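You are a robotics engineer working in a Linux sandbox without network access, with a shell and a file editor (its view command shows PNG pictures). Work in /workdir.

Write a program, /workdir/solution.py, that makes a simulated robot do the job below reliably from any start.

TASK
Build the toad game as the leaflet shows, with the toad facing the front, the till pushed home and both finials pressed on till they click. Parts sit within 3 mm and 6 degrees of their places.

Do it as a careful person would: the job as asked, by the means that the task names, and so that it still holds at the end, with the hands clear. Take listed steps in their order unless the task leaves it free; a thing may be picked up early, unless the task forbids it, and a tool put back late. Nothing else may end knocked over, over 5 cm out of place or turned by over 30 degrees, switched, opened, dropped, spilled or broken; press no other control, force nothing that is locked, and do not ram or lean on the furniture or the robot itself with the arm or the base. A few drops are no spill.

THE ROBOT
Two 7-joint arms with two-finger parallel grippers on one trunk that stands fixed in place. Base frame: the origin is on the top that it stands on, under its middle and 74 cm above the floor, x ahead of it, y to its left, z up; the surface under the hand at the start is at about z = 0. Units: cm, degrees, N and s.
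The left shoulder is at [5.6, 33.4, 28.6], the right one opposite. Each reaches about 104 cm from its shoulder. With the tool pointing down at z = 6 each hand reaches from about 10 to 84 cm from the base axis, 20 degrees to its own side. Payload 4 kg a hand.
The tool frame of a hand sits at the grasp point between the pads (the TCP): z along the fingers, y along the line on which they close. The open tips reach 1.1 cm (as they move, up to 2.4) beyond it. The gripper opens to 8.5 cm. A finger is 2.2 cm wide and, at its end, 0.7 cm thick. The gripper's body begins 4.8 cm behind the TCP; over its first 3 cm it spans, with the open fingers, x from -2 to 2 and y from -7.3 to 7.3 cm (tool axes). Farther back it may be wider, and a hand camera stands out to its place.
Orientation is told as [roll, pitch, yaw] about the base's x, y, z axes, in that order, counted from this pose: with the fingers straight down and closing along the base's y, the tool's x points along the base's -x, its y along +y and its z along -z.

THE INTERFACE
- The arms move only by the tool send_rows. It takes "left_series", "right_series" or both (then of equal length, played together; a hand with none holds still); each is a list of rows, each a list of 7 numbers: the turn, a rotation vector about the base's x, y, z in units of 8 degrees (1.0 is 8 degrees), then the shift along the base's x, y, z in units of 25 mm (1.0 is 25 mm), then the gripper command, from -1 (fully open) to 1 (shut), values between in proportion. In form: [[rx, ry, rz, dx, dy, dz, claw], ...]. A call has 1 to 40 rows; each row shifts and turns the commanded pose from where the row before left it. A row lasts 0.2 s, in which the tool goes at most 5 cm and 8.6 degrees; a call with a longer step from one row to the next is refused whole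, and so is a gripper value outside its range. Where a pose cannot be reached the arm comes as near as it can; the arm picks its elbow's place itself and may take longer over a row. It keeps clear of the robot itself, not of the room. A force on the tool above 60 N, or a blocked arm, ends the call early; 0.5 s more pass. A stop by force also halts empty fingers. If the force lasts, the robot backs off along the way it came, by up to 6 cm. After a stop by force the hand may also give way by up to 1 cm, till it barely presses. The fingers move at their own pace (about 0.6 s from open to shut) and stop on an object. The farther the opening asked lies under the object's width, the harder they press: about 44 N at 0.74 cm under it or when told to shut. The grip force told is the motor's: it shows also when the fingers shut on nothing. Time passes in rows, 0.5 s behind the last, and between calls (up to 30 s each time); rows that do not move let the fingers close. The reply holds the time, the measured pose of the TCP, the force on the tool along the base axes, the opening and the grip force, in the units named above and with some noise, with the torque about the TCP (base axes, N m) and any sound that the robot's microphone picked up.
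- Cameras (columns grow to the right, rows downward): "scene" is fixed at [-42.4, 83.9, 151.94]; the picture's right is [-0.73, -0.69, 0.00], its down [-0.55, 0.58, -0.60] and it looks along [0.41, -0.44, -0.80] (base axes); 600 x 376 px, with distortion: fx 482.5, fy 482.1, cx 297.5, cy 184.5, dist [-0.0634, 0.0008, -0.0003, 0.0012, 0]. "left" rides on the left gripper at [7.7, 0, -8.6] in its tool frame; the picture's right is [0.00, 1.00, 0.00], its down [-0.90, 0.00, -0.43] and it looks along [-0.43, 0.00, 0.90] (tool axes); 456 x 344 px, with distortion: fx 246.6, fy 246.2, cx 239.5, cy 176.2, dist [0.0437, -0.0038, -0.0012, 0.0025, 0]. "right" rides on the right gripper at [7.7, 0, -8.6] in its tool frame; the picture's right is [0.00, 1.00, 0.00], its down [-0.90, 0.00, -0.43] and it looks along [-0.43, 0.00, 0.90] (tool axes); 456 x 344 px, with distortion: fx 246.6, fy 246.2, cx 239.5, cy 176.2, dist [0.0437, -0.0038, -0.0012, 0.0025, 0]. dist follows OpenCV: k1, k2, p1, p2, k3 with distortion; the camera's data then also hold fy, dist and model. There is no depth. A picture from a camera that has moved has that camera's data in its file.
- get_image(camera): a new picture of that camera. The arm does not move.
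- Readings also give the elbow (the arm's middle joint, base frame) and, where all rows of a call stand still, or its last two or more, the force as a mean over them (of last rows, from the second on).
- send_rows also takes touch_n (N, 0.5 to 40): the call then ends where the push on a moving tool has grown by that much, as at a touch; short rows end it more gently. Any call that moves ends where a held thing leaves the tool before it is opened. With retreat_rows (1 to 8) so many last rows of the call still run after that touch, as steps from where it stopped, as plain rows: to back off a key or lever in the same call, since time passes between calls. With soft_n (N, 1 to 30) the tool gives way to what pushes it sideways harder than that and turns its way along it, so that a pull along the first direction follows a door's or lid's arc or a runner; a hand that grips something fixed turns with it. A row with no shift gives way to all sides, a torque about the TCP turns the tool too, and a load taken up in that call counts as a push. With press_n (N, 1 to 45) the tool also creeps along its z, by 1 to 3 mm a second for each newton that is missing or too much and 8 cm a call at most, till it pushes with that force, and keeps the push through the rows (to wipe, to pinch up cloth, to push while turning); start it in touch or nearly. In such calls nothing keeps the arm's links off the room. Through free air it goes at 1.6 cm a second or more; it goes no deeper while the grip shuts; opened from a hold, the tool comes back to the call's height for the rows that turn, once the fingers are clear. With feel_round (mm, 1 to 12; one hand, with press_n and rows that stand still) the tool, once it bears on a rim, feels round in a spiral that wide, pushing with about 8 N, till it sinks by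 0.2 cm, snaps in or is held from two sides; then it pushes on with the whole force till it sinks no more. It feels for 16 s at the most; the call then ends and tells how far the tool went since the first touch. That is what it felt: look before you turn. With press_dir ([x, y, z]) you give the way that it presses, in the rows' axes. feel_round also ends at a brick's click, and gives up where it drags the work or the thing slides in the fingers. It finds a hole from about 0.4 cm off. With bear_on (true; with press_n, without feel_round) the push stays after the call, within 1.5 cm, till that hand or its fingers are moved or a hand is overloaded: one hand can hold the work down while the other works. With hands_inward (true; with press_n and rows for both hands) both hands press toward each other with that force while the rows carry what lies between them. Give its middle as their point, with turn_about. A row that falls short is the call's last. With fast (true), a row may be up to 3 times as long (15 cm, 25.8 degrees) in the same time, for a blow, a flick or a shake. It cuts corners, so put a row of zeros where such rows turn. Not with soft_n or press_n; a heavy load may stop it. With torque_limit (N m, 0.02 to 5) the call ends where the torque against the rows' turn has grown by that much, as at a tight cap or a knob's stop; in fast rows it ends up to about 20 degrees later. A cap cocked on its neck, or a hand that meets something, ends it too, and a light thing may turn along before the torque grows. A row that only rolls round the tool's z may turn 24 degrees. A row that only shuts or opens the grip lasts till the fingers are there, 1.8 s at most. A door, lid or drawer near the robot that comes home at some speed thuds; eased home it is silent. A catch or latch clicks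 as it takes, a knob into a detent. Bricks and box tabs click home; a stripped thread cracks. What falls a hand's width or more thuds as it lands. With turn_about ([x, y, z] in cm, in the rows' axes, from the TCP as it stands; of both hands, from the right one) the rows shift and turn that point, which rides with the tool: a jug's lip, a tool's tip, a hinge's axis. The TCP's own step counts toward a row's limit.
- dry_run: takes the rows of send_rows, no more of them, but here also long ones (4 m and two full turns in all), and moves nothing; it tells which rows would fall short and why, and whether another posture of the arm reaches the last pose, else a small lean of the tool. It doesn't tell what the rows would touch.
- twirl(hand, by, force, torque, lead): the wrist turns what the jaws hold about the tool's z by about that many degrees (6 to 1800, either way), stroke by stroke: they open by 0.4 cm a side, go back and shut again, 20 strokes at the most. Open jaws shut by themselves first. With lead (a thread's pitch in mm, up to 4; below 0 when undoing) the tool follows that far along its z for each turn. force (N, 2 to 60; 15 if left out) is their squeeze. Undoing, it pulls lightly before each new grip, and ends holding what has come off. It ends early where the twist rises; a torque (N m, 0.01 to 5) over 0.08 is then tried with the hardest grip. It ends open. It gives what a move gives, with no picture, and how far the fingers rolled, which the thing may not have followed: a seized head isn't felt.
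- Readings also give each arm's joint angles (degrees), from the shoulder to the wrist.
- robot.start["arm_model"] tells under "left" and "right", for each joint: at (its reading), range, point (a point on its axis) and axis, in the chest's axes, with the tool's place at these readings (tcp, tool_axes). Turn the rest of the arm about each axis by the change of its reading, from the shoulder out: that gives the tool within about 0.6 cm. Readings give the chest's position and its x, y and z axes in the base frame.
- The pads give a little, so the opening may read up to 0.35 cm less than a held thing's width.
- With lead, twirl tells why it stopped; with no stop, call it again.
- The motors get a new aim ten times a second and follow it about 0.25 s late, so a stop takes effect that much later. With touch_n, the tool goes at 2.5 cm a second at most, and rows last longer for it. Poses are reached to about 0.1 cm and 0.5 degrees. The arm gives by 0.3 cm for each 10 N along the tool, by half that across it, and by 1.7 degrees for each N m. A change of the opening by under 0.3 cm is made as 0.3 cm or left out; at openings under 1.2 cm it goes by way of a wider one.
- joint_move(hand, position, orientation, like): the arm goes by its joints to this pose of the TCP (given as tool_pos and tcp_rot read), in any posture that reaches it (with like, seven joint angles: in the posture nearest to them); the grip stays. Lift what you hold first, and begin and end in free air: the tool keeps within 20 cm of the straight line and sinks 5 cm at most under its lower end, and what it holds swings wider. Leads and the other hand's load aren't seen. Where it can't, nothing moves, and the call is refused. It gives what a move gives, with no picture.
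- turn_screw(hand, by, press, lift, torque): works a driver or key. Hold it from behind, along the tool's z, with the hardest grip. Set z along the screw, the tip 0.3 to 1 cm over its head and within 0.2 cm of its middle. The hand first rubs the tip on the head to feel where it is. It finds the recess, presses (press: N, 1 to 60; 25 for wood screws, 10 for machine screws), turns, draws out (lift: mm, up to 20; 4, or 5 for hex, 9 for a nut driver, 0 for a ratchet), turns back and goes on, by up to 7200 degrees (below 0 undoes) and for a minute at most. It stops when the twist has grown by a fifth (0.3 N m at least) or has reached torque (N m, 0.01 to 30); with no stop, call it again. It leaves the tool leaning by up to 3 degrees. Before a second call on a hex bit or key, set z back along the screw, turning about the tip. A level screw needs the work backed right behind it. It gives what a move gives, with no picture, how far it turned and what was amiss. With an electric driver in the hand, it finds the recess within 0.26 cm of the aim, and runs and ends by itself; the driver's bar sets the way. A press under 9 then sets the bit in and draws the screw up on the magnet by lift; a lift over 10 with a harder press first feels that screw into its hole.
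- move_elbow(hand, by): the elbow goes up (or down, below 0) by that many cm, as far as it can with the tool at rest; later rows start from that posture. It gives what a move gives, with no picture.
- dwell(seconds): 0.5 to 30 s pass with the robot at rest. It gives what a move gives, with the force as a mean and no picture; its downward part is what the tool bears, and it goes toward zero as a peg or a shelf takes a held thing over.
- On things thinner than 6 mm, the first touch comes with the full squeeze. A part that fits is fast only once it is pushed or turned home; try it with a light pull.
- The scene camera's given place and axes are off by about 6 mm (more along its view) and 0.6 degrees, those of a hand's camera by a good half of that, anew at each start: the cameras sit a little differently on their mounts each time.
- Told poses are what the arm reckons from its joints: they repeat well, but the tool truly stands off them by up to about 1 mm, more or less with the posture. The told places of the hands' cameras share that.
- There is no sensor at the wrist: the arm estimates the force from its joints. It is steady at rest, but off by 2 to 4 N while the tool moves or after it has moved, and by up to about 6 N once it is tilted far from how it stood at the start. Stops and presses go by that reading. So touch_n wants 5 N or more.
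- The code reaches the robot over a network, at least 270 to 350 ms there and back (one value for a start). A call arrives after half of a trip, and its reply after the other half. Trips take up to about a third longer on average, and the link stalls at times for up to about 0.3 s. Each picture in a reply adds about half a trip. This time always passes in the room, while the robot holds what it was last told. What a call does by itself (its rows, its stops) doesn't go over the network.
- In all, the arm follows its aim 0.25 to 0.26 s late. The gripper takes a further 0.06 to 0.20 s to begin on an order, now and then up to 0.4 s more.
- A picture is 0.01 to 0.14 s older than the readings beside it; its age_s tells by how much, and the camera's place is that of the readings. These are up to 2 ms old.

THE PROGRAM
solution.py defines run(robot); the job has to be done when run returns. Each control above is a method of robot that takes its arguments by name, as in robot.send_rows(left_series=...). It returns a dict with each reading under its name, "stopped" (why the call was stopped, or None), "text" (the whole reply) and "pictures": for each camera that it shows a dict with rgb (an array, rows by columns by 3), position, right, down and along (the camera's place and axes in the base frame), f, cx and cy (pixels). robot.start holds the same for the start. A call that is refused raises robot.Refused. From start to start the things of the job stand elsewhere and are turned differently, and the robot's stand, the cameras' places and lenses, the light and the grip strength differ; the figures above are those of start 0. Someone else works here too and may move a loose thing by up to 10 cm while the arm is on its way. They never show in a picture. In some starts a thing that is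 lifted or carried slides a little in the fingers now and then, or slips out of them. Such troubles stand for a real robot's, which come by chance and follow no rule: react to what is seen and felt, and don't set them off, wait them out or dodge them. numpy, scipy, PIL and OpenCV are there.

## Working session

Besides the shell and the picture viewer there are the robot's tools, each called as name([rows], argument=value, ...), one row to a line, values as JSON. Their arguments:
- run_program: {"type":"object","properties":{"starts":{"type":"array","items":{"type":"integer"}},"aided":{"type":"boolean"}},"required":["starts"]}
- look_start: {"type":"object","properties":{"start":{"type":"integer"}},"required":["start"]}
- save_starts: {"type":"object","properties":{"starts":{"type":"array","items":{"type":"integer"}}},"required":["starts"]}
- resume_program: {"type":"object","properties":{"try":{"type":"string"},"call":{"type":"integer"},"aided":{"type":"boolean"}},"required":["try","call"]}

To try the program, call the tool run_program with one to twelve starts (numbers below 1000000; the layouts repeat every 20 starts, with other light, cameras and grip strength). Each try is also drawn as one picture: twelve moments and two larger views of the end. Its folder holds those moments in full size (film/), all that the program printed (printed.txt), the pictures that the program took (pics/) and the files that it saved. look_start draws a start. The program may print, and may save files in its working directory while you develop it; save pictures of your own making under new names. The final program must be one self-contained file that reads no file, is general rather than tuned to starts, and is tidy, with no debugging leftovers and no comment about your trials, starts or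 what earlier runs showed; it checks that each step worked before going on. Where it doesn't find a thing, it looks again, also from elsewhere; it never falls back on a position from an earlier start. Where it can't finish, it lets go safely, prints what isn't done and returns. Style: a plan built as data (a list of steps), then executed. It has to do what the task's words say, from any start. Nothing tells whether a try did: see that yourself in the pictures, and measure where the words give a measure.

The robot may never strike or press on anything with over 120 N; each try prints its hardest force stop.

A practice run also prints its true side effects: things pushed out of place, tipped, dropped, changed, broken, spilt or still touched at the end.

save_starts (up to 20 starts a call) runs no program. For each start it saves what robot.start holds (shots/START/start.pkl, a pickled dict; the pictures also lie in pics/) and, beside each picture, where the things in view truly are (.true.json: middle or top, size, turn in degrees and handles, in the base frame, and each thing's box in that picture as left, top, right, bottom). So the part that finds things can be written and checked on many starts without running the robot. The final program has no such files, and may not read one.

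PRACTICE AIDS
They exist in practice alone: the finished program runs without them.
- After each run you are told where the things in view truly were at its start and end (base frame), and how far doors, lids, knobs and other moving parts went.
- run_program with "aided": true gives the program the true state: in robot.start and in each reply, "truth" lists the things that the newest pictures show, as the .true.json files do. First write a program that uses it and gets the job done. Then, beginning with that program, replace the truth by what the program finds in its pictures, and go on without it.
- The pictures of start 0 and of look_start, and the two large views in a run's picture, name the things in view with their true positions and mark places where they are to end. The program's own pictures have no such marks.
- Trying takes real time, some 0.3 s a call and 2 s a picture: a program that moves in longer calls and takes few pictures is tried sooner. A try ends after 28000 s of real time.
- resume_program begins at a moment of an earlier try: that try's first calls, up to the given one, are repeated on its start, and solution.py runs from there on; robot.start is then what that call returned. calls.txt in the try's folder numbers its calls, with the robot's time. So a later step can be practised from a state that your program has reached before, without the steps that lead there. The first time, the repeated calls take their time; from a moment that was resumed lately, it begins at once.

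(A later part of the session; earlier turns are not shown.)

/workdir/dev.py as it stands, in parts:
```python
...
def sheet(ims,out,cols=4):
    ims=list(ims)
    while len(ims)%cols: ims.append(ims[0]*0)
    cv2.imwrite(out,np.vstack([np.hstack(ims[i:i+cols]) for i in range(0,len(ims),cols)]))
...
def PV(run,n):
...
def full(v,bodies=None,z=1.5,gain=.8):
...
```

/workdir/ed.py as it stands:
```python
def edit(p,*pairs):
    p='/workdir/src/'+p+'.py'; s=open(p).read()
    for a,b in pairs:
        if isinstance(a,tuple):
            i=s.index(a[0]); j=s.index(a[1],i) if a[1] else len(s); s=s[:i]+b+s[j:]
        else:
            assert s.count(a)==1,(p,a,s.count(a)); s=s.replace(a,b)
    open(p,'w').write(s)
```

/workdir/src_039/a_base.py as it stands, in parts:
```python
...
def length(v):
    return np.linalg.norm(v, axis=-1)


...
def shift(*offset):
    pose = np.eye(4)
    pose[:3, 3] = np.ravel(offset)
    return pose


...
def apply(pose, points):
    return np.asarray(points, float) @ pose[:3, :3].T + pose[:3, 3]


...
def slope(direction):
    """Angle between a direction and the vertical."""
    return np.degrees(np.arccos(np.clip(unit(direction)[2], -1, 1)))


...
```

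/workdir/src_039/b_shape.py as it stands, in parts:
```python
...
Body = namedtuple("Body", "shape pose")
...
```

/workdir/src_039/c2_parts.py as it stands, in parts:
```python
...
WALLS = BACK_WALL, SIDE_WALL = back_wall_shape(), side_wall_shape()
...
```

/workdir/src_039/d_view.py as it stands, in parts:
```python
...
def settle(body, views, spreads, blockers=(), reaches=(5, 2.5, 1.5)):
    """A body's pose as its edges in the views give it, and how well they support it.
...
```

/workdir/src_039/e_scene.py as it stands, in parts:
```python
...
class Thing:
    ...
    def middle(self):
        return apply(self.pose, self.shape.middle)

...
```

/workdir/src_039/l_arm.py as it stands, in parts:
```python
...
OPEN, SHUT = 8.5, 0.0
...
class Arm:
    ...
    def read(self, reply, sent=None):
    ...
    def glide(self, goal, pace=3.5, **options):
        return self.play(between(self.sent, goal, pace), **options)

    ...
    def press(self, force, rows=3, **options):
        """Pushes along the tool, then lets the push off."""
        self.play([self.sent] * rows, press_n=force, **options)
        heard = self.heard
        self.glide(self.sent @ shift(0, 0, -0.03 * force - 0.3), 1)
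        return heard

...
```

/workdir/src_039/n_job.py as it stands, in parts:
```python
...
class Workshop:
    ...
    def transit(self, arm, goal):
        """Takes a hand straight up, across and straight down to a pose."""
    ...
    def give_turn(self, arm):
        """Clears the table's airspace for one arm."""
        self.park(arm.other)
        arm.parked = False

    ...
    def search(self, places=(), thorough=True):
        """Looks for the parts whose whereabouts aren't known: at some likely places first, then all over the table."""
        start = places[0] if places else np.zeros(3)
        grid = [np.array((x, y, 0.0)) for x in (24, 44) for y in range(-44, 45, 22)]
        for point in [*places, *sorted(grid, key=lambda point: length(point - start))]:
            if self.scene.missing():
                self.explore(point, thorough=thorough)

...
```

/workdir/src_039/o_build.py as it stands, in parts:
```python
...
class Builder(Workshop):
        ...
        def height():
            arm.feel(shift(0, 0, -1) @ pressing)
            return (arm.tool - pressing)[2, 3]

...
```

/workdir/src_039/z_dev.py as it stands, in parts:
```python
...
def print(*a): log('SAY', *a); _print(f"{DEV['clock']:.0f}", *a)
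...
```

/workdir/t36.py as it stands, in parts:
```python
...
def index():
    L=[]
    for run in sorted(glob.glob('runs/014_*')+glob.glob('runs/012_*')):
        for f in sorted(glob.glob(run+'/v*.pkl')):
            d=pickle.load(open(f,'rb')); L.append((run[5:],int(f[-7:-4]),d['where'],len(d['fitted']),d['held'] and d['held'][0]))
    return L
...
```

```bash
cd /workdir && for s in 200 201 202 203 204 205 206 207 208 209 210 217; do echo "$s $(grep -c press_n runs/039_start$s/calls.txt) : $(grep press_n runs/039_start$s/calls.txt | grep -o 'press_n[^,]*' | tr -d 'press_n=": ' | tr '\n' ' ')"; done; cat src/z_dev.py
```

```text
200 0 : 
201 0 : 
202 0 : 
203 0 : 
204 0 : 
205 0 : 
206 0 : 
207 0 : 
208 0 : 
209 0 : 
210 0 : 
217 0 : 
# ======================= DEV ONLY =======================
import pickle, time, traceback, sys
DEV = dict(n=0, truth=[], clock=0, calls=0, text='')
LOG = open('log.txt', 'w', buffering=1)
class Budget(BaseException): pass
def fmt(v, d=2): return '[' + ' '.join(f'{x:.{d}f}' for x in np.ravel(v)) + ']'
def caller(k=2):
    f = sys._getframe(k); names = []
    while f and len(names) < 2:
        if f.f_code.co_name not in ('play', 'glide', 'go', 'move', 'wrapped', '<listcomp>', '<lambda>', 'dev_play', 'dev_look', 'dev_measure', 'settle', 'fit'): names.append(f.f_code.co_name)
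        f = f.f_back
    return '<'.join(names)
def log(*a): _print(f"{DEV['clock']:.0f}#{DEV['calls']}", *a, file=LOG)
_print = print
def print(*a): log('SAY', *a); _print(f"{DEV['clock']:.0f}", *a)
class Spy:
    def __init__(s, r): s.r = r; s.start = r.start; s.Refused = r.Refused; DEV['keys'] = set(r.start); DEV['t0'] = r.start['clock']
    def __getattr__(s, n):
        def f(**k):
            DEV['calls'] += 1
            if DEV['clock'] - DEV['t0'] > MAX_CLOCK or DEV['n'] > MAX_LOOKS: raise Budget()
            if n == 'joint_move': log('try JM', k['hand'], fmt(k['position'], 0))
            d = getattr(s.r, n)(**k); DEV['clock'] = d.get('clock', DEV['clock']); DEV['reply'] = d; DEV['text'] = d.get('text', '')
            if n == 'get_image': DEV['truth'] = d.get('truth', [])
            if n == 'joint_move': log('JOINT_MOVE', k['hand'], fmt(k['position'], 0), fmt(k.get('like', []), 0), fmt(d[k['hand'] + '_joint angles'], 0))
            return d
        return f
MAX_CLOCK, MAX_LOOKS = 1800, 260
_play, _look, _measure, _run = Arm.play, Arm.look, measure, run
def dev_play(s, poses, **o):
    try: ok = _play(s, poses, **o)
    finally:
        extra = [l[:160] for l in DEV['text'].split('\n') if l.split(':')[0] not in DEV['keys'] and 'joints allow' not in l and 'mean force' not in l and 'changed by as much' not in l and l.strip()]
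        log(s.side[0], caller(), len(poses), *[f'{k}={v}' for k, v in o.items() if k != 'touch_n'], fmt(s.tool[:3, 3]), 'e', fmt((poses[-1] - s.tool)[:3, 3]), f'{apart(s.tool, poses[-1])[1]:.1f}', 'F', fmt(s.force, 0), 'g', s.gap,
            *(['q', fmt(s.angles, 0)] if 'transit' in caller() else []), 'TOUCH' if s.stopped and 'changed by' in s.stopped else '', *extra)
    return ok
def truth_of(s):
    t = [t for t in DEV['truth'] if s.part and s.part.kind.name in t['name'].replace('toad game', '')]
    if not t: return ''
    t = min(t, key=lambda t: length(s.part.middle - t['centre']))
    return f"true-est {fmt(s.tool[:3, :3].T @ (t['centre'] - s.part.middle))} tilt {t['tilt']}/{slope(s.part.pose[:3, 2]):.1f} yaw {t['yaw']}/{heading(s.part.pose[:3, 0]):.1f}"
def dev_look(s):
    v = _look(s); DEV['n'] += 1; v.number = DEV['n']; p = DEV['reply']['pictures'][s.side]; B = DEV['builder']
    pickle.dump(dict(picture=p, reading=s.tool, side=s.side, gap=s.gap, mount=s.camera.mount, error=s.camera.error, cream=s.camera.cream, truth=DEV['truth'], where=caller(), calls=DEV['calls'],
                     things=[(t.kind.name, t.pose) for t in [*B.scene.furnishing.values(), *B.scene.loose]], fitted=[(n, t.kind.name, t.seat) for n, t in B.scene.fitted.items()],
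                     held=s.part and (s.part.kind.name, s.grip.tool, s.grip.width)), open(f"v{DEV['n']:03d}.pkl", 'wb'))
    log('LOOK', DEV['n'], s.side[0], caller(), truth_of(s))
    return v
def dev_measure(sightings, *a, **k):
    f = _measure(sightings, *a, **k); DEV['found'] = f; shape = sightings[0].shape
    name = [n for n, kind in {**FURNISHING, **KINDS}.items() if kind.shape is shape][0]
    if not any(n in caller() for n in ('follow', 'guess', 'gone')): log('   measure', name, caller(), fmt(f.values[:15] if len(f.values) > 6 else f.values), f'sup {f.support:.2f}')
    return f
Arm.play, Arm.look, measure = dev_play, dev_look, dev_measure
def wrap(cls, name, say):
    old = getattr(cls, name)
    def wrapped(s, *a, **k):
        t = time.process_time(); r = old(s, *a, **k); m = say(s, a, r)
        if m is not None: log('  ', name, m, f'({time.process_time() - t:.1f}s)' if time.process_time() - t > 1 else '')
        return r
    setattr(cls, name, wrapped)
def spied(f):
    def g(shape, view, held, pads, blockers):
        t = time.process_time(); r = f(shape, view, held, pads, blockers); DEV['held'] = (r[1], time.process_time() - t); return r
    return g
follow_wall, follow_till = spied(follow_wall), spied(follow_till)
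_track = Workshop.track_part
def dev_track(s, arm, *a, **k):
    g = arm.grip.tool
    try: _track(s, arm, *a, **k)
    finally:
        m = arm.part.shape.middle
        log('   held', arm.part.kind.name, 'moved', fmt(apply(inv(arm.grip.tool), m) - apply(inv(g), m)), fmt(rotvec(inv(arm.grip.tool) @ g), 1), f"sup {DEV['held'][0]:.2f}", truth_of(arm))
Workshop.track_part = dev_track
def save_state(s, a, r):
    sc = s.scene
    pickle.dump(dict(arms={m.side: (m.offset, m.camera.mount, m.camera.error, m.camera.cream, m.parked) for m in s.arms},
                     things=[(t.kind.name, t.pose) for t in [*sc.furnishing.values(), *sc.loose]], fitted=[(n, t.kind.name, t.seat) for n, t in sc.fitted.items()]), open(f"state{DEV['calls']}.pkl", 'wb'))
    return f'======== {a[0].name} {a[0].name in sc.fitted}'
wrap(Builder, 'advance', save_state)
RESUME = None
ONLY = []
if ONLY: PLAN[:] = [s for s in PLAN if s.name in ONLY]
def restore(s):
    d = pickle.load(open(RESUME, 'rb')); sc = s.scene
    for m in s.arms:
        m.offset, m.camera.mount, m.camera.error, m.camera.cream, m.parked = d['arms'][m.side]; m.read(s.robot.start)
    for k, T in d['things']:
        if k in FURNISHING: sc.furnishing[k] = Thing(FURNISHING[k], T)
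        else: sc.loose.append(Thing(KINDS[k], T))
    sc.fitted = {n: Fitted(KINDS[k], T, sc.furnishing['cabinet']) for n, k, T in d['fitted']}
    sc.fitted[d['fitted'][-1][0]].fast = not [p for p in PLAN if p.name == d['fitted'][-1][0]][0].finish
    s.surveyed = True
if RESUME: Workshop.survey = restore
wrap(Scene, 'offsets', lambda s, a, r: ' '.join(f'{k}{fmt(v)}' for k, v in r.items()))
_pick = Builder.pick_up
def dev_pick(s, c):
    log('PICK', c.part.kind.name, c.arm.side, 'g', [i for i, g in enumerate(c.part.kind.grips) if g is c.grip], c.grip.width, 'rough' * c.grip.rough, f'cost {c.cost:.1f} open {c.source.opening:.1f}', fmt(c.part.middle, 1), 'level' * c.part.level, f'lean {slope(-(c.source.pose @ c.grip.tool)[:3, 2]):.0f}')
    _pick(s, c)
    if c.part.kind.name == 'toad' and DEV.get('flip'):
        log('DROP flip', DEV['flip']); c.arm.grip = c.arm.grip._replace(tool=turn(Z, DEV.pop('flip')) @ c.arm.grip.tool)
Builder.pick_up = dev_pick
wrap(Planner, 'dragging', lambda s, a, r: f'DROP drag {r and (r.arm.side, fmt(r.way[0][:3, 3], 1), fmt(r.way[-1][:3, 3], 1), round(apart(r.way[0], r.way[-1])[1]))}')
wrap(Planner, 'salvage', lambda s, a, r: f'DROP salvage {r and (r.arm.side, round(r.cost, 1))}')
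wrap(Builder, 'short_by', lambda s, a, r: f'{r.mean():.2f} {r.min():.2f} {r.max():.2f}')
wrap(Scene, 'gone', lambda s, a, r: f'{a[0].kind.name} {r} {fmt(s.agreement(*a)[1:3])}' if r or s.agreement(*a).share < .4 and s.agreement(*a).seen > .5 else None)
wrap(Scene, 'find_parts', lambda s, a, r: ' '.join(f'{p.kind.name}{fmt(p.middle, 1)}/{slope(p.pose[:3, 2]):.0f}' for p in s.loose))
wrap(Scene, 'find_furnishing', lambda s, a, r: f'{a[0].name} {r and fmt(s.furnishing[a[0].name].middle, 1)}')
_explore = Workshop.explore
def dev_explore(s, point, *a, **k):
    known = [p for p in s.scene.loose if not p.lost]; n = DEV['n']; t = time.process_time()
    _explore(s, point, *a, **k)
    if k.get('thorough'):
        log('EXPLORED views', n + 1, DEV['n'], f'{time.process_time() - t:.0f}s')
        for p in s.scene.loose:
            if p not in known:
                T = [t for t in DEV['truth'] if p.kind.name in t['name'].replace('toad game', '')]
                log('FOUND', p.kind.name, fmt(p.middle, 1), f'tilt {slope(p.pose[:3, 2]):.0f}', 'level' * p.level, 'true', [(t['centre'], t['tilt'], t['yaw']) for t in sorted(T, key=lambda t: length(p.middle - t['centre']))[:1]])
Workshop.explore = dev_explore
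DROPS = {}
_transit = Workshop.transit
def dev_transit(s, arm, goal):
    name = arm.part and arm.part.kind.name
    if DROPS.get(name) and caller() .split('<')[0] in ('set_in', 'slide_down', 'slide_in'):
        share = DROPS[name].pop(0)
        if isinstance(share, str):
            sc = s.scene; rng = DEV['rng']; obs = sc.bodies(arm.part) + [Body(STAND, SAME)]; game = [Body(a, sc.cabinet @ b) for a, b in sc.game()]; best = None
            for _ in range(4000):
                q = apply(sc.cabinet, np.r_[rng.uniform(-1, 1, 2) * ((15, 13) if share == 'side' else (8.5, 6.5)), 0]); g = sc.ground(q)
                if (g == DECK) != (share == 'deck') or arm.outward * q[1] < -15: continue
                if share == 'deck' and np.abs(apply(inv(sc.cabinet), q)[0]) < 5 and apply(inv(sc.cabinet), q)[1] < 3.5: continue
                h = rng.uniform(0.4, 2.5 if share == 'side' else 7)
                R = turn(turn(Z, rng.uniform(0, 360))[:3, 0], rng.uniform(0, 50)) @ turn(Z, rng.uniform(0, 360)) @ DOWN
                P = shift(q[0], q[1], g + h) @ resting(arm.part.shape, R @ inv(arm.grip.tool)); T = P @ arm.grip.tool
                c = clearance([Body(arm.part.shape, P)], game, 1)
                if c < 0.3 or share == 'side' and c > 0.6 or clearance([Body(arm.part.shape, P)], obs, 1) < 0.3: continue
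                if room([shift(0, 0, l) @ T for l in (0, 3, 6, 10)], arm.gap + 1, obs) < 0.35 or arm.strain(T) > 3 or arm.strain(raised(T, 26)) > 3: continue
                if not best or h < best[0]: best = h, T
                if share == 'side' or h < 3: break
            if best:
                _transit(s, arm, best[1]); part = arm.part; log('DROP', share, name, fmt(apply(inv(sc.cabinet), part.middle), 1)); arm.part = None; arm.set_fingers(arm.gap + 1.0); part.lost = True
                arm.move(12 * Z, 1.5)
                raise Setback('dev drop')
        elif share is not None:
            path, _ = arm.swing(goal); h = s.crossing_height(arm, path)
            if share: 
                path = [raised(p, h) for p in path]; arm.play(between(arm.sent, path[0], 3.5) + path[:max(1, int(share * len(path)))])
            log('DROP', name, fmt(arm.part.middle, 1)); part = arm.part; arm.part = None; arm.set_fingers(arm.gap + 1.0); part.lost = True
            raise Setback('dev drop')
    _transit(s, arm, goal)
Workshop.transit = dev_transit
_init = Workshop.__init__
def dev_init(s, robot):
    if RESUME: robot.start = {**robot.start, 'pictures': {c: robot.r.get_image(camera=c)['pictures'][c] for c in ('left', 'right')}}
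    DEV['builder'] = s; _init(s, robot)
    if NEAR_TEST:
        DEV['rng'] = rng = np.random.default_rng(int(abs(robot.start['left_tool_pos'][0] * 1000 + robot.start['right_tool_pos'][1] * 100)))
        DROPS[str(rng.choice(['toad', 'mill', 'bridge', 'bridge']))] = ['side']
        if WALL_TEST: DROPS.clear(); DROPS[str(rng.choice(['side wall', 'side wall', 'back wall', 'till']))] = ['side']
    if DROP_TEST:
        rng = np.random.default_rng(int(abs(robot.start['left_tool_pos'][0] * 1000 + robot.start['right_tool_pos'][1] * 100)))
        for n in DROP_TEST: DROPS.setdefault(str(rng.choice(n)), []).append(rng.choice([0, 0.01, 0.2, 0.4, 0.6]))
        DEV['flip'] = int(rng.choice([0, 0, 90, 180]))
DROP_TEST, NEAR_TEST, WALL_TEST = [], True, False
Workshop.__init__ = dev_init
def run(robot):
    try: _run(Spy(robot))
    except BaseException: print(traceback.format_exc()[-900:])
    log('END')
```

```bash
cd /workdir && grep -h -B2 -A3 'press_n=25' runs/038_start189/log.txt | cut -c1-200; echo; for r in 037 038 028 022 021; do for d in runs/${r}_start*; do [ -f $d/log.txt ] && echo "$d 25N:$(grep -c 'press_n=25' $d/log.txt) 45N:$(grep -c 'press_n=45' $d/log.txt) heard:$(grep -E 'press_n=(25|45)' $d/log.txt | grep -c -E 'snap|click')"; done; done
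```

```text
822#409 r feel<height 15 [21.55 7.54 20.75] e [-0.03 -0.04 -1.08] 0.4 F [2 -0 -0] g 0.0 TOUCH
824#410 r feel<height 3 [21.57 7.59 20.75] e [-0.05 -0.09 -1.08] 0.3 F [2 -1 -1] g 0.0 TOUCH
826#411 r press<press_top 6 press_n=25 [21.56 7.59 20.57] e [0.01 0.00 0.18] 0.5 F [-1 -6 26] g 0.0  heard: snap
827#412 r press<press_top 2 [21.56 7.59 20.60] e [0.01 -0.00 1.11] 0.1 F [-0 -1 5] g 0.0 
829#413 r feel<height 3 [21.56 7.57 20.62] e [-0.04 -0.07 -0.95] 0.2 F [1 -2 -1] g 0.0 TOUCH
830#414 r press_top<<genexpr> 2 [21.52 7.54 22.08] e [0.04 0.03 0.04] 0.1 F [1 -3 -3] g 0.0 
--
1058#526 r feel<height 15 [41.27 9.15 20.73] e [-0.00 -0.06 -1.06] 0.2 F [-1 -2 -0] g 0.0 TOUCH
1059#527 r feel<height 3 [41.26 9.13 20.73] e [0.01 -0.04 -1.06] 0.4 F [-1 -2 1] g 0.0 TOUCH
1061#528 r press<press_top 6 press_n=25 [41.25 9.14 20.60] e [0.01 -0.01 0.13] 0.0 F [-6 -7 25] g 0.0  heard: snap
1063#529 r press<press_top 2 [41.24 9.11 20.62] e [0.01 0.02 1.09] 0.4 F [-3 -4 11] g 0.0 
1064#530 r feel<height 3 [41.24 9.10 20.65] e [0.03 -0.01 -0.98] 0.2 F [-1 -2 1] g 0.0 TOUCH
1066#531 r press_top<<genexpr> 2 [41.20 9.11 22.08] e [0.04 -0.01 0.07] 0.0 F [-1 -2 -4] g 0.0 

runs/037_start180 25N:2 45N:0 heard:2
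runs/037_start181 25N:2 45N:0 heard:2
runs/037_start182 25N:2 45N:0 heard:2
runs/037_start183 25N:0 45N:0 heard:0
runs/037_start184 25N:2 45N:0 heard:2
runs/037_start186 25N:1 45N:0 heard:1
runs/037_start188 25N:2 45N:1 heard:2
runs/037_start189 25N:0 45N:0 heard:0
runs/037_start194 25N:2 45N:0 heard:2
runs/037_start195 25N:1 45N:0 heard:1
runs/037_start197 25N:0 45N:0 heard:0
runs/037_start199 25N:2 45N:0 heard:2
runs/038_start183 25N:2 45N:0 heard:2
runs/038_start189 25N:2 45N:0 heard:2
runs/038_start197 25N:2 45N:0 heard:2
runs/028_start180 25N:2 45N:0 heard:2
runs/028_start181 25N:2 45N:0 heard:2
runs/028_start183 25N:2 45N:0 heard:2
runs/028_start184 25N:2 45N:0 heard:2
runs/028_start187 25N:1 45N:0 heard:1
runs/028_start188 25N:2 45N:0 heard:2
runs/028_start190 25N:2 45N:0 heard:2
runs/028_start192 25N:1 45N:0 heard:1
runs/028_start194 25N:2 45N:0 heard:2
runs/028_start195 25N:2 45N:1 heard:1
runs/028_start197 25N:2 45N:0 heard:2
runs/028_start199 25N:2 45N:0 heard:2
runs/022_start120 25N:2 45N:0 heard:2
runs/022_start122 25N:2 45N:1 heard:1
runs/022_start123 25N:2 45N:1 heard:2
runs/022_start126 25N:2 45N:0 heard:2
runs/022_start129 25N:2 45N:1 heard:2
runs/022_start131 25N:2 45N:0 heard:2
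runs/022_start132 25N:2 45N:1 heard:1
runs/022_start134 25N:2 45N:0 heard:2
runs/022_start135 25N:2 45N:0 heard:2
runs/022_start137 25N:2 45N:1 heard:2
runs/022_start138 25N:2 45N:2 heard:1
runs/022_start139 25N:2 45N:0 heard:2
runs/021_start118 25N:2 45N:0 heard:2
```

```bash
cd /workdir && for d in 028_start195 022_start122 022_start132 022_start138; do echo == $d; grep -n -E 'snap|press_n=(25|45)|finial.*(True|False)' runs/$d/log.txt | cut -c1-170; done; echo; cat runs/0{2,3}*/log.txt | grep -o 'heard: .*' | sort | uniq -c | sort -rn | head -20
```

```text
== 028_start195
509:751#360    advance ======== left finial False (6.4s)
547:805#389    advance ======== left finial True (2.2s)
552:815#394 r press<press_top 6 press_n=25 [25.77 15.31 20.69] e [-0.10 -0.19 0.06] 0.8 F [-2 -3 26] g 0.0 
554:818#396 r feel<height 3 [25.75 15.20 20.66] e [-0.04 -0.09 -0.99] 0.3 F [2 -1 1] g 0.0 TOUCH heard: snap
557:822#399 r press<press_top 6 press_n=45 [25.85 15.55 20.57] e [-0.19 -0.39 0.07] 1.7 F [-2 -7 44] g 0.0 
562:828#403    advance ======== left finial True 
587:866#422    advance ======== right finial False (6.0s)
612:908#441    advance ======== right finial False (3.2s)
681:1044#489    advance ======== right finial False (8.8s)
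718:1093#517    advance ======== right finial True (3.2s)
723:1104#522 l press<press_top 6 press_n=25 [44.52 7.95 20.60] e [-0.01 0.01 0.16] 0.4 F [-4 4 26] g 0.0  heard: snap
728:1108#526    advance ======== right finial True 
== 022_start122
448:631#315    advance ======== left finial True (2.8s)
453:641#320 r press<press_top 6 press_n=25 [35.40 8.52 20.58] e [0.04 -0.03 0.15] 0.2 F [-5 -7 26] g 0.0  heard: snap
458:646#324    advance ======== left finial True 
487:692#345    advance ======== right finial False (4.9s)
518:744#370 l feel<set_in 4 [15.14 6.94 17.50] e [0.04 -0.01 -1.41] 0.1 F [-2 1 0] g 2.31 TOUCH heard: snap
527:751#376    advance ======== right finial True (2.1s)
532:760#381 l press<press_top 6 press_n=25 [15.44 6.61 20.56] e [0.02 0.02 0.05] 0.2 F [0 6 27] g 0.0 
536:766#385 l press<press_top 6 press_n=45 [15.43 6.23 20.55] e [-0.02 0.47 0.05] 0.4 F [-2 6 46] g 0.0 
541:771#389    advance ======== right finial True 
== 022_start132
436:652#306    advance ======== left finial False (14.6s)
466:701#329    advance ======== left finial False (4.5s)
504:756#358    advance ======== left finial True (2.1s)
509:767#363 r press<press_top 6 press_n=25 [30.05 9.48 20.58] e [-0.03 0.00 0.17] 0.0 F [-3 -7 25] g 0.0  heard: snap
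514:772#367    advance ======== left finial True 
541:816#388    advance ======== right finial False (5.8s)
566:858#406    advance ======== right finial False (5.1s)
606:912#437    advance ======== right finial True (2.0s)
613:928#443 r feel<height 3 [29.38 -10.44 20.68] e [0.04 0.01 -1.01] 0.2 F [-1 0 0] g 0.0 TOUCH heard: snap
615:931#445 r press<press_top 6 press_n=25 [29.42 -10.42 20.59] e [-0.02 -0.01 0.05] 0.2 F [-5 -5 24] g 0.0 
618:936#448 r press<press_top 6 press_n=45 [29.46 -10.41 20.57] e [-0.06 0.00 0.07] 0.5 F [-7 -9 47] g 0.0 
623:941#452    advance ======== right finial True 
== 022_start138
447:596#313    advance ======== left finial True (2.6s)
452:606#318 r press<press_top 6 press_n=25 [43.23 23.83 20.67] e [-0.05 -0.22 0.14] 0.7 F [-2 -5 24] g 0.0 
455:611#321 r press<press_top 6 press_n=45 [43.20 23.73 20.63] e [0.03 0.01 0.17] 0.9 F [-6 -10 41] g 0.0  heard: snap
460:616#325    advance ======== left finial True 
487:652#347 r feel<set_in 4 [41.16 3.95 17.85] e [0.07 -0.01 -0.63] 0.4 F [-2 0 -8] g 2.31 TOUCH heard: snap
497:659#353    advance ======== right finial True (1.2s)
502:670#358 r press<press_top 6 press_n=25 [41.36 4.07 20.61] e [0.01 0.00 0.05] 0.3 F [-6 -7 26] g 0.0 
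505:675#361 r press<press_top 6 press_n=45 [41.47 3.97 20.60] e [-0.10 0.03 0.06] 0.7 F [-8 -12 45] g 0.0 
510:680#365    advance ======== right finial True 

     90 heard: snap
      3 heard: thud stopped in row 16 (right hand): the held thing left the tool; the commanded pose is now the measured one
      3 heard: thud stopped in row 10 (right hand): the held thing left the tool; the commanded pose is now the measured one
      2 heard: snap hardest press of base, trunk or arm so far: 59 N
      1 heard: thud, thud
      1 heard: thud stopped in row 9 (left hand): the held thing left the tool; the commanded pose is now the measured one
      1 heard: thud stopped in row 8 (right hand): the held thing left the tool; the commanded pose is now the measured one
      1 heard: thud stopped in row 8 (left hand): the held thing left the tool; the commanded pose is now the measured one
      1 heard: thud stopped in row 6 (right hand): the held thing left the tool; the commanded pose is now the measured one
      1 heard: thud stopped in row 5 (left hand): the held thing left the tool; the commanded pose is now the measured one
      1 heard: thud stopped in row 30 (right hand): the held thing left the tool; the commanded pose is now the measured one
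      1 heard: thud stopped in row 29 (right hand): the held thing left the tool; the commanded pose is now the measured one
      1 heard: thud stopped in row 20 (right hand): the held thing left the tool; the commanded pose is now the measured one
      1 heard: thud stopped in row 17 (right hand): the held thing left the tool; the commanded pose is now the measured one
      1 heard: thud stopped in row 14 (right hand): the held thing left the tool; the commanded pose is now the measured one
      1 heard: thud stopped in row 12 (right hand): the held thing left the tool; the commanded pose is now the measured one
      1 heard: thud stopped in row 11 (right hand): the held thing left the tool; the commanded pose is now the measured one
      1 heard: thud
```

```bash
cd /workdir && python - <<'E'
from ed import edit
edit('l_arm',
("""    A part in the hand is `part`, held by `grip`.
""","""    A part in the hand is `part`, held by `grip`. `clicked` is set when a click is heard.
"""),
("self.opening, self.parked = OPEN, False\n","self.opening, self.parked, self.clicked = OPEN, False, False\n"),
("""        self.heard = " ".join(line for line in reply["text"].splitlines() if line.startswith("heard"))
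""","""        heard = " ".join(line for line in reply["text"].splitlines() if line.startswith("heard"))
        self.clicked |= "snap" in heard or "click" in heard
"""),
("""        heard = self.heard
        self.glide(self.sent @ shift(0, 0, -0.03 * force - 0.3), 1)
        return heard
""","""        self.glide(self.sent @ shift(0, 0, -0.03 * force - 0.3), 1)
"""))
edit('o_build',
("""            "check facing": self.check_facing, "press down": partial(self.press, forces=[12]),
            "click on": partial(self.press, forces=[25, 45]), "push home": self.push_home}
""","""            "check facing": self.check_facing, "press down": partial(self.press, forces=[12]),
            "click on": self.click_on, "push home": self.push_home}
"""),
("""    def undone(self):
""","""    @property
    def clicked(self):
        \"\"\"Whether a click has been heard since a part was last picked up.\"\"\"
        return any(arm.clicked for arm in self.arms)

    def undone(self):
"""),
("""        self.give_turn(arm)
        arm.opening = OPEN
        self.transit(arm, shift(back * out) @ tool)
""","""        self.give_turn(arm)
        arm.opening, arm.clicked, arm.other.clicked = OPEN, False, False
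        self.transit(arm, shift(back * out) @ tool)
"""),
("""    def press_top(self, part, top, forces):
""","""    def click_on(self, step):
        \"\"\"Presses a part on till it has clicked, which it may already have done as it was set in.\"\"\"
        for forces in (25, 45), (45,):
            self.press(step, forces)
            if self.clicked:
                return
        print(f"{step.name}: it sits at the height of its seat, but no click was heard")

    def press_top(self, part, top, forces):
"""),
("""            heard = arm.press(force, 6)
            found = height()
            if "snap" in heard or "click" in heard:
""","""            arm.press(force, 6)
            found = height()
            if self.clicked:
"""))
E
grep -n "heard" src/*.py; grep -l follow_wall t*.py; cat dev.py; grep -n -E 'held|PICK|SAY|LOOK.*wall' runs/038_start183/log.txt | cut -c1-210 | sed -n 1,200p | grep -n -i -A14 'rough' | head -70
```

```text
src/l_arm.py:32:    A part in the hand is `part`, held by `grip`. `clicked` is set when a click is heard.
src/l_arm.py:54:        heard = " ".join(line for line in reply["text"].splitlines() if line.startswith("heard"))
src/l_arm.py:55:        self.clicked |= "snap" in heard or "click" in heard
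src/o_build.py:29:        """Whether a click has been heard since a part was last picked up."""
src/o_build.py:420:        print(f"{step.name}: it sits at the height of its seat, but no click was heard")
t42.py
import os,pickle,glob,json,sys,time
def load(*mods):
    for m in mods: exec(compile(open(f'/workdir/{os.environ.get("SRC","src")}/{m}.py').read(),m,'exec'),globals())
load('a_base','b_shape','c_models','c2_parts','d_view','e_scene','k_kin','l_arm','m_plan')
def pose_of(d,side):
    T=shift(d[side+'_tool_pos']); T[:3,:3]=Rotation.from_euler('xyz',d[side+'_tcp_rot'],degrees=True).as_matrix(); return T@DOWN
CAMS={}
def VW(run,n,cal=None):
    d=pickle.load(open(f'{run}/{n}.pkl','rb')); side,p=list(d['pictures'].items())[0]
    st=int(run.split('start')[-1])
    if (st,side) not in CAMS:
        f=f'{run}/start.pkl' if os.path.exists(f'{run}/start.pkl') else f'/workdir/shots/{st}/start.pkl'
        s0=pickle.load(open(f,'rb')); CAMS[st,side]=Camera(s0['pictures'][side],pose_of(s0,side))
    if cal is not None: CAMS[st,side].error=cal
    v=View(p,CAMS[st,side],d['last'][side+'_finger_gap'] if 'last' in d else 8.5)
    v.rgb=p['rgb']; v.name=n; v.side=side; return v
def contour(shape,pose,v,outer=False):
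    e=shape.edges; eye=apply(inv(pose),v.pose[:3,3]); r=unit(eye-e.points)
    a=(r*e.first).sum(1); b=(r*e.second).sum(1); k=np.flatnonzero(a*b<0)
    k=k[shape.entry(eye,e.points[k])[0]>1-.05/length(eye-e.points[k])]
    return k
def crop(v,bodies,centre,half,size=400,gain=.8):
    uv=v.project(np.array(centre,float)); h=half*246/apply(inv(v.pose),centre)[2]
    z=size/2/h; M=np.array([[z,0,size/2-z*uv[0]],[0,z,size/2-z*uv[1]]])
    im=cv2.warpAffine(v.rgb,M,(size,size),flags=cv2.INTER_CUBIC)[...,::-1]
    im=np.ascontiguousarray((255*np.clip(im/max(1,np.percentile(im,99.8)),0,1)**gain).astype(np.uint8))
    for sh,T in bodies:
        for p in v.project(apply(T,sh.edges.points[contour(sh,T,v)]))@M[:,:2].T+M[:,2]:
            cv2.circle(im,tuple(np.int32(p*8)),9,(255,40,0),-1,cv2.LINE_AA,3)
    cv2.putText(im,getattr(v,'name',''),(3,12),0,.45,(0,255,255),1); return im
def sheet(ims,out,cols=4):
    ims=list(ims)
    while len(ims)%cols: ims.append(ims[0]*0)
    cv2.imwrite(out,np.vstack([np.hstack(ims[i:i+cols]) for i in range(0,len(ims),cols)]))
SH={'toad game cabinet':CABINET,'back wall':BACK_WALL,'side wall':SIDE_WALL,'brass toad':TOAD,'brass mill':MILL,'brass bridge':BRIDGE,'score till':TILL,'brass finial':FINIAL,'toad game leaflet':LEAFLET,'brass parts board':BOARD}
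def truth_bodies(things):
    out=[]
    for t in things:
        n=t['name']; sh=SH.get(n,RACK); R=turn(Z,t['yaw']+(90 if 'rack' in n else 0))
        if 'finial' in n and t['tilt']>30: R=None
        if R is None: out.append((n,None,shift(t['centre']))); continue
        out.append((n,sh,shift(t['centre'])@R@shift(-sh.middle)))
    return out
def layout(s):
    th=[]
    for f in sorted(glob.glob(f'/workdir/shots/{s%20}/pics/*.true.json')):
        for t in json.load(open(f))['things']:
            if not any(u['name']==t['name'] and u['centre']==t['centre'] for u in th): th.append(t)
    return th
COL=dict(table=(40,60,110),wood=(120,170,220),brass=(0,255,255),cream=(220,255,220),green=(0,170,0),red=(60,0,255),paper=(255,200,200))
def classes(v):
    return np.uint8(np.clip(sum(v.chance[c][...,None]*np.array(k) for c,k in COL.items())*(.5+.5*v.open[...,None]),0,255))
class Fake:
    def __init__(s,st): s.start=pickle.load(open(f'/workdir/shots/{st}/start.pkl','rb'))
def true_scene(s):
    sc=Scene()
    for t in layout(s):
        n=t['name']; R=turn(Z,t['yaw']+(90 if 'rack' in n else 0))
        k=[k for k in [*FURNISHING.values(),*KINDS.values()] if k.name in n.replace('toad game','').replace('wall board','')][0]
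        if 'finial' in n and t['tilt']>30: R=turn(Z,t['yaw']+90)@turn(X,t['tilt'])
        T=shift(t['centre'])@R@shift(-k.shape.middle)
        if 'finial' in n and t['tilt']>30: T=shift(0,0,(0.8 if t['centre'][2]>1.6 else 0)-lowest(k.shape,T))@T
        if k.name in FURNISHING: sc.furnishing[k.name]=Thing(k,T)
        else: sc.loose.append(Thing(k,T))
    return sc

ALLK={**FURNISHING,**KINDS}
def PV(run,n):
    d=pickle.load(open(f'/workdir/runs/{run}/v{n:03d}.pkl','rb'))
    c=Camera.__new__(Camera); c.mount,c.error,c.cream=d['mount'],d['error'],d['cream']
    v=View(d['picture'],c,d['gap'],d.get('reading')); v.rgb=d['picture']['rgb']; v.name=str(n); v.d=d
    sc=Scene()
    for k,T in d['things']:
        if k in FURNISHING: sc.furnishing[k]=Thing(ALLK[k],T)
        else: sc.loose.append(Thing(ALLK[k],T))
    sc.fitted={(f[0] if len(f)>2 else i):Fitted(ALLK[f[-2]],f[-1],sc.furnishing['cabinet']) for i,f in enumerate(d['fitted'])}
    v.scene=sc; return v
def full(v,bodies=None,z=1.5,gain=.8):
    im=cv2.resize(v.rgb,None,fx=z,fy=z,interpolation=cv2.INTER_CUBIC)[...,::-1]
    im=np.ascontiguousarray((255*np.clip(im/max(1,np.percentile(im,99.8)),0,1)**gain).astype(np.uint8))
    for sh,T in (v.scene.bodies() if bodies is None else bodies):
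        P=apply(T,sh.edges.points[contour(sh,T,v)]); P=P[(P-v.eye)@v.pose[:3,2]>1]
        for p in (v.project(P)+.5)*z-.5:
            cv2.circle(im,tuple(np.int32(p*8)),9,(255,40,0),-1,cv2.LINE_AA,3)
    cv2.putText(im,v.name,(3,14),0,.55,(0,255,255),1); return im
28:576:868#392 PICK side wall left g [24] 7.6 rough cost 5.9 open 8.5 [43.5 20.4 0.4] level lean 0
29:603:915#413 PICK side wall left g [20] 3.68 rough cost 5.3 open 4.7 [50.9 24.0 0.4] level lean 0
30-633:963#438    held side wall moved [0.03 0.00 0.17] [0.0 0.9 0.0] sup 0.66 true-est [0.57 -0.06 0.02] tilt 43/43.2 yaw 1.0/-0.6
31-638:968#441    held side wall moved [0.06 0.00 0.02] [-0.0 11.7 0.0] sup 0.53 true-est [0.54 -0.03 0.03] tilt 2/13.0 yaw 75.0/74.5
32-642:971#443    held side wall moved [0.00 0.00 -0.03] [-0.0 -0.1 -0.0] sup 0.49 true-est [0.50 -0.03 0.04] tilt 13/1.2 yaw 74.0/74.1
33-648:983#447    held side wall moved [0.03 0.00 0.03] [0.0 0.4 -0.0] sup 0.43 true-est [0.46 -0.07 -0.01] tilt 13/1.7 yaw 74.0/74.1
34-656:989#452    held side wall moved [0.00 0.00 0.00] [0.0 -0.0 -0.0] sup 0.45 true-est [0.39 -0.08 0.06] tilt 9/1.2 yaw 75.0/74.3
35-671:1009#463    held side wall moved [0.04 -0.00 0.53] [0.0 -7.6 0.0] sup 0.66 true-est [0.29 -0.07 -0.41] tilt 5/6.3 yaw 75.0/74.8
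36-710:1066#496 SAY right wall: it doesn't sit at the height of its seat
37-736:1095#508 PICK side wall right g [0] 0.8  cost 2.1 open 2.4 [47.1 6.6 12.4]  lean 14
38-748:1115#518    held side wall moved [-0.12 -0.00 -0.11] [0.0 -2.2 -0.0] sup 0.64 true-est [-0.14 -0.06 0.35] tilt 13/15.8 yaw 79.0/78.9
39-753:1119#521    held side wall moved [-0.06 0.00 0.19] [-0.0 3.1 0.0] sup 0.67 true-est [-0.21 -0.08 0.56] tilt 5/3.7 yaw 78.0/77.9
40-757:1121#523    held side wall moved [-0.04 0.00 0.27] [0.0 0.5 -0.0] sup 0.68 true-est [-0.13 -0.06 0.31] tilt 2/1.2 yaw 78.0/77.9
41-763:1133#527    held side wall moved [0.03 0.00 0.11] [-0.0 1.1 -0.0] sup 0.70 true-est [-0.17 -0.04 0.17] tilt 1/2.0 yaw 78.0/78.0
42-768:1136#529    held side wall moved [0.00 0.00 0.05] [-0.0 0.1 0.0] sup 0.66 true-est [-0.17 -0.12 0.16] tilt 0/1.0 yaw 78.0/78.0
43-806:1193#560 PICK finial right g [1] 2.4  cost 1.8 open 4.0 [42.9 -24.0 2.4] level lean 0
44:850:1249#594 PICK finial right g [4] 2.4 rough cost 6.4 open 3.4 [41.8 -18.1 1.9] level lean 36
45-875:1291#613 PICK finial right g [1] 2.4  cost 1.7 open 4.0 [39.1 -36.9 1.6] level lean 0
46-900:1327#633 r press<set_in 3 press_n=10 feel_round=2 [48.89 14.99 17.57] e [-0.01 -0.23 0.79] 0.3 F [-0 -0 2] g 2.37  the right tool went since the first touch: [-0.01, 0.19, -0.8] stopped in row 3 (right hand
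47-922:1352#650 PICK till right g [0] 1.6  cost 1.4 open 3.2 [25.9 -15.5 2.3] level lean 0
48-934:1367#660    held till moved [-0.07 0.01 0.10] [0.0 0.3 -0.1] sup 0.71 true-est [0.01 -0.05 -0.04] tilt 0/0.4 yaw 103.0/102.3
49-939:1374#663    held till moved [-0.00 -0.04 0.01] [-0.0 -0.2 0.0] sup 0.78 true-est [-0.12 -0.03 -0.08] tilt 0/0.5 yaw -12.0/-11.9
50-943:1378#666    held till moved [-0.02 0.01 0.03] [-0.1 0.4 0.0] sup 0.82 true-est [-0.10 -0.10 -0.04] tilt 0/0.4 yaw -12.0/-11.9
51-951:1388#672    held till moved [0.01 -0.01 -0.01] [0.0 -0.0 -0.1] sup 0.84 true-est [-0.09 -0.07 -0.06] tilt 0/0.5 yaw -11.0/-11.7
52-982:1434#691 SAY The toad game is built.
```

```bash
cd /workdir && python - <<'E'
import glob,re
for f in sorted(glob.glob('runs/0[123]*/log.txt')):
    L=open(f).read().split('\n'); k=0; last=None
    for i,l in enumerate(L):
        m=re.search(r'LOOK (\d+) . (\S+)',l)
        if m: last=m.group(1)
        if m and 'hand_over' in l: k=3; print(f.split('/')[1],'handover view',last)
        if 'PICK' in l: k=0
        if k and ' held ' in l and 'true-est' in l: print('    v',last,l[l.index('held'):][:150]); k-=1
E
```

```text
017_start73 handover view 67
    v 68 held side wall moved [0.03 -0.00 -0.01] [0.0 -0.2 0.0] sup 0.67 true-est [0.22 0.03 0.02] tilt 45/44.6 yaw 1.0/-0.7
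    v 69 held side wall moved [0.11 0.00 0.07] [0.0 -2.1 0.0] sup 0.73 true-est [0.06 0.02 -0.14] tilt 2/1.4 yaw 123.0/123.0
    v 70 held side wall moved [0.00 0.00 0.00] [0.0 0.0 0.0] sup 0.74 true-est [0.00 0.04 -0.13] tilt 0/0.7 yaw 123.0/123.1
017_start74 handover view 61
    v 62 held side wall moved [-0.02 0.00 0.21] [0.0 -2.4 0.0] sup 0.71 true-est [-0.02 0.13 -0.11] tilt 44/43.5 yaw -179.0/-178.7
    v 63 held side wall moved [-0.00 0.00 0.02] [0.0 -0.3 0.0] sup 0.72 true-est [-0.15 0.00 0.02] tilt 0/0.4 yaw -84.0/-84.5
    v 64 held side wall moved [-0.00 -0.00 0.00] [0.0 -0.0 0.0] sup 0.73 true-est [-0.12 -0.02 -0.07] tilt 0/0.4 yaw -84.0/-84.4
018_start72 handover view 60
    v 61 held back wall moved [0.03 -0.00 -0.02] [0.0 -0.2 0.0] sup 0.75 true-est [0.01 -0.12 0.22] tilt 45/45.0 yaw 0.0/179.7
    v 62 held back wall moved [0.04 0.00 0.24] [-0.0 3.6 -0.0] sup 0.64 true-est [0.05 0.01 0.35] tilt 4/3.7 yaw 88.0/-91.7
    v 63 held back wall moved [0.00 0.00 0.00] [-0.0 0.0 -0.0] sup 0.67 true-est [0.07 0.04 0.34] tilt 0/0.2 yaw 88.0/-91.6
018_start76 handover view 65
    v 66 held back wall moved [0.04 0.00 -0.03] [-0.0 -0.9 0.0] sup 0.67 true-est [-0.25 -0.07 -0.25] tilt 43/43.3 yaw 0.0/2.2
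    v 67 held back wall moved [0.00 0.00 0.00] [-0.0 0.0 0.0] sup 0.59 true-est [-0.22 -0.06 -0.16] tilt 3/0.4 yaw 0.0/-0.0
    v 68 held back wall moved [0.09 0.00 0.16] [-0.0 1.3 0.0] sup 0.62 true-est [-0.32 -0.07 -0.35] tilt 3/1.1 yaw 0.0/-0.0
018_start76 handover view 104
    v 105 held side wall moved [0.25 0.00 0.12] [-0.0 -3.7 0.0] sup 0.75 true-est [-0.09 0.05 0.03] tilt 45/44.7 yaw 2.0/2.7
    v 106 held side wall moved [-0.00 -0.00 -0.01] [-0.0 0.5 0.0] sup 0.73 true-est [-0.02 0.10 -0.02] tilt 2/1.6 yaw -90.0/-89.9
    v 107 held side wall moved [-0.00 -0.00 -0.00] [-0.0 0.0 0.0] sup 0.73 true-est [-0.02 0.06 0.05] tilt 1/1.2 yaw -90.0/-90.5
018_start95 handover view 55
    v 56 held back wall moved [0.03 0.00 0.02] [-0.0 0.4 0.0] sup 0.65 true-est [0.12 -0.04 -0.31] tilt 44/43.9 yaw 1.0/-178.8
    v 57 held back wall moved [-0.00 0.00 0.02] [0.0 0.2 0.0] sup 0.67 true-est [0.09 -0.00 -0.38] tilt 1/0.2 yaw -20.0/159.6
    v 58 held back wall moved [0.00 0.00 0.00] [0.0 0.0 0.0] sup 0.67 true-est [0.12 0.02 -0.38] tilt 1/0.3 yaw -21.0/159.1
038_start183 handover view 84
    v 85 held side wall moved [0.03 0.00 0.17] [0.0 0.9 0.0] sup 0.66 true-est [0.57 -0.06 0.02] tilt 43/43.2 yaw 1.0/-0.6
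    v 86 held side wall moved [0.06 0.00 0.02] [-0.0 11.7 0.0] sup 0.53 true-est [0.54 -0.03 0.03] tilt 2/13.0 yaw 75.0/74.5
    v 87 held side wall moved [0.00 0.00 -0.03] [-0.0 -0.1 -0.0] sup 0.49 true-est [0.50 -0.03 0.04] tilt 13/1.2 yaw 74.0/74.1
```

```bash
cd /workdir && cat > t116.py <<'E'
from dev import *
ims=[]
for run,n in [('017_start73',67),('017_start74',61),('018_start72',60),('018_start76',65),('018_start76',104),('018_start95',55),('038_start183',84)]:
    v=PV(run,n); d=v.d
    part=max((p for p in v.scene.loose if p.shape in WALLS),key=lambda p:p.middle[2])
    T=[t for t in d['truth'] if part.kind.name in t['name']]; T=min(T,key=lambda t:length(part.middle-t['centre'])) if T else None
    R=v.tool[:3,:3].T
    def err(pose): return (R@(T['centre']-apply(pose,part.shape.middle))).round(2) if T else None
    print(run,n,part.kind.name,'prior',err(part.pose),T and (T['tilt'],round(slope(part.pose[:3,2]),1)))
    for spreads,reaches in [((.3,.3,.3,3,3,3),(5,2.5,1.5)),((.5,.5,.5,3,3,3),(12,6,3,1.5)),((.5,.5,.5,1.5,1.5,1.5),(12,6,3,1.5))]:
        pose,f=settle(part,[v],spreads,(),reaches)
        print('    ',err(pose),round(slope(pose[:3,2]),1),round(f.support,2))
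    ims.append(full(v,[Body(*part)],1.3))
sheet(ims,'tmp/a.png',3)
E
OMP_NUM_THREADS=1 python t116.py
```

```text
017_start73 67 side wall prior [0.   0.04 0.01] (45, np.float64(45.1))
     [ 0.32 -0.05 -0.18] 45.2 0.41
     [ 0.13 -0.02 -0.46] 46.1 0.53
     [ 0.34 -0.01 -1.67] 44.6 0.57
017_start74 61 side wall prior [ 0.25 -0.02  0.22] (45, np.float64(44.6))
     [0.05 0.08 0.02] 43.8 0.8
     [-0.07  0.07  0.05] 43.5 0.82
     [-0.07  0.09  0.03] 44.2 0.81
018_start72 60 back wall prior [ 0.04 -0.03  0.07] (45, np.float64(45.3))
     [ 0.04 -0.1   0.2 ] 45.6 0.92
     [ 0.03 -0.1   0.22] 45.4 0.99
     [ 0.03 -0.11  0.25] 45.4 0.98
018_start76 65 back wall prior [-0.08 -0.02  0.02] (45, np.float64(45.0))
     [-0.2  -0.12 -0.41] 44.3 0.79
     [-0.18 -0.14 -0.56] 44.7 0.8
     [ 0.02 -0.11 -0.87] 43.8 0.88
018_start76 104 side wall prior [0.07 0.11 0.44] (45, np.float64(45.0))
     [0.1  0.05 0.17] 44.3 0.85
     [ 0.04  0.03 -0.23] 44.3 0.86
     [ 0.05  0.04 -0.31] 44.5 0.92
018_start95 55 back wall prior [-0.16 -0.14 -0.19] (45, np.float64(44.8))
     [ 0.07  0.   -0.37] 44.3 0.88
     [-0.12 -0.11 -0.62] 46.0 0.89
     [ 0.15 -0.05 -1.06] 45.4 0.93
038_start183 84 side wall prior [ 0.17 -0.17  0.33] (45, np.float64(45.1))
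     [ 0.12 -0.08  0.2 ] 44.7 0.43
     [ 0.35 -0.11  0.12] 43.8 0.4
     [ 0.52 -0.09  0.25] 44.8 0.43
```

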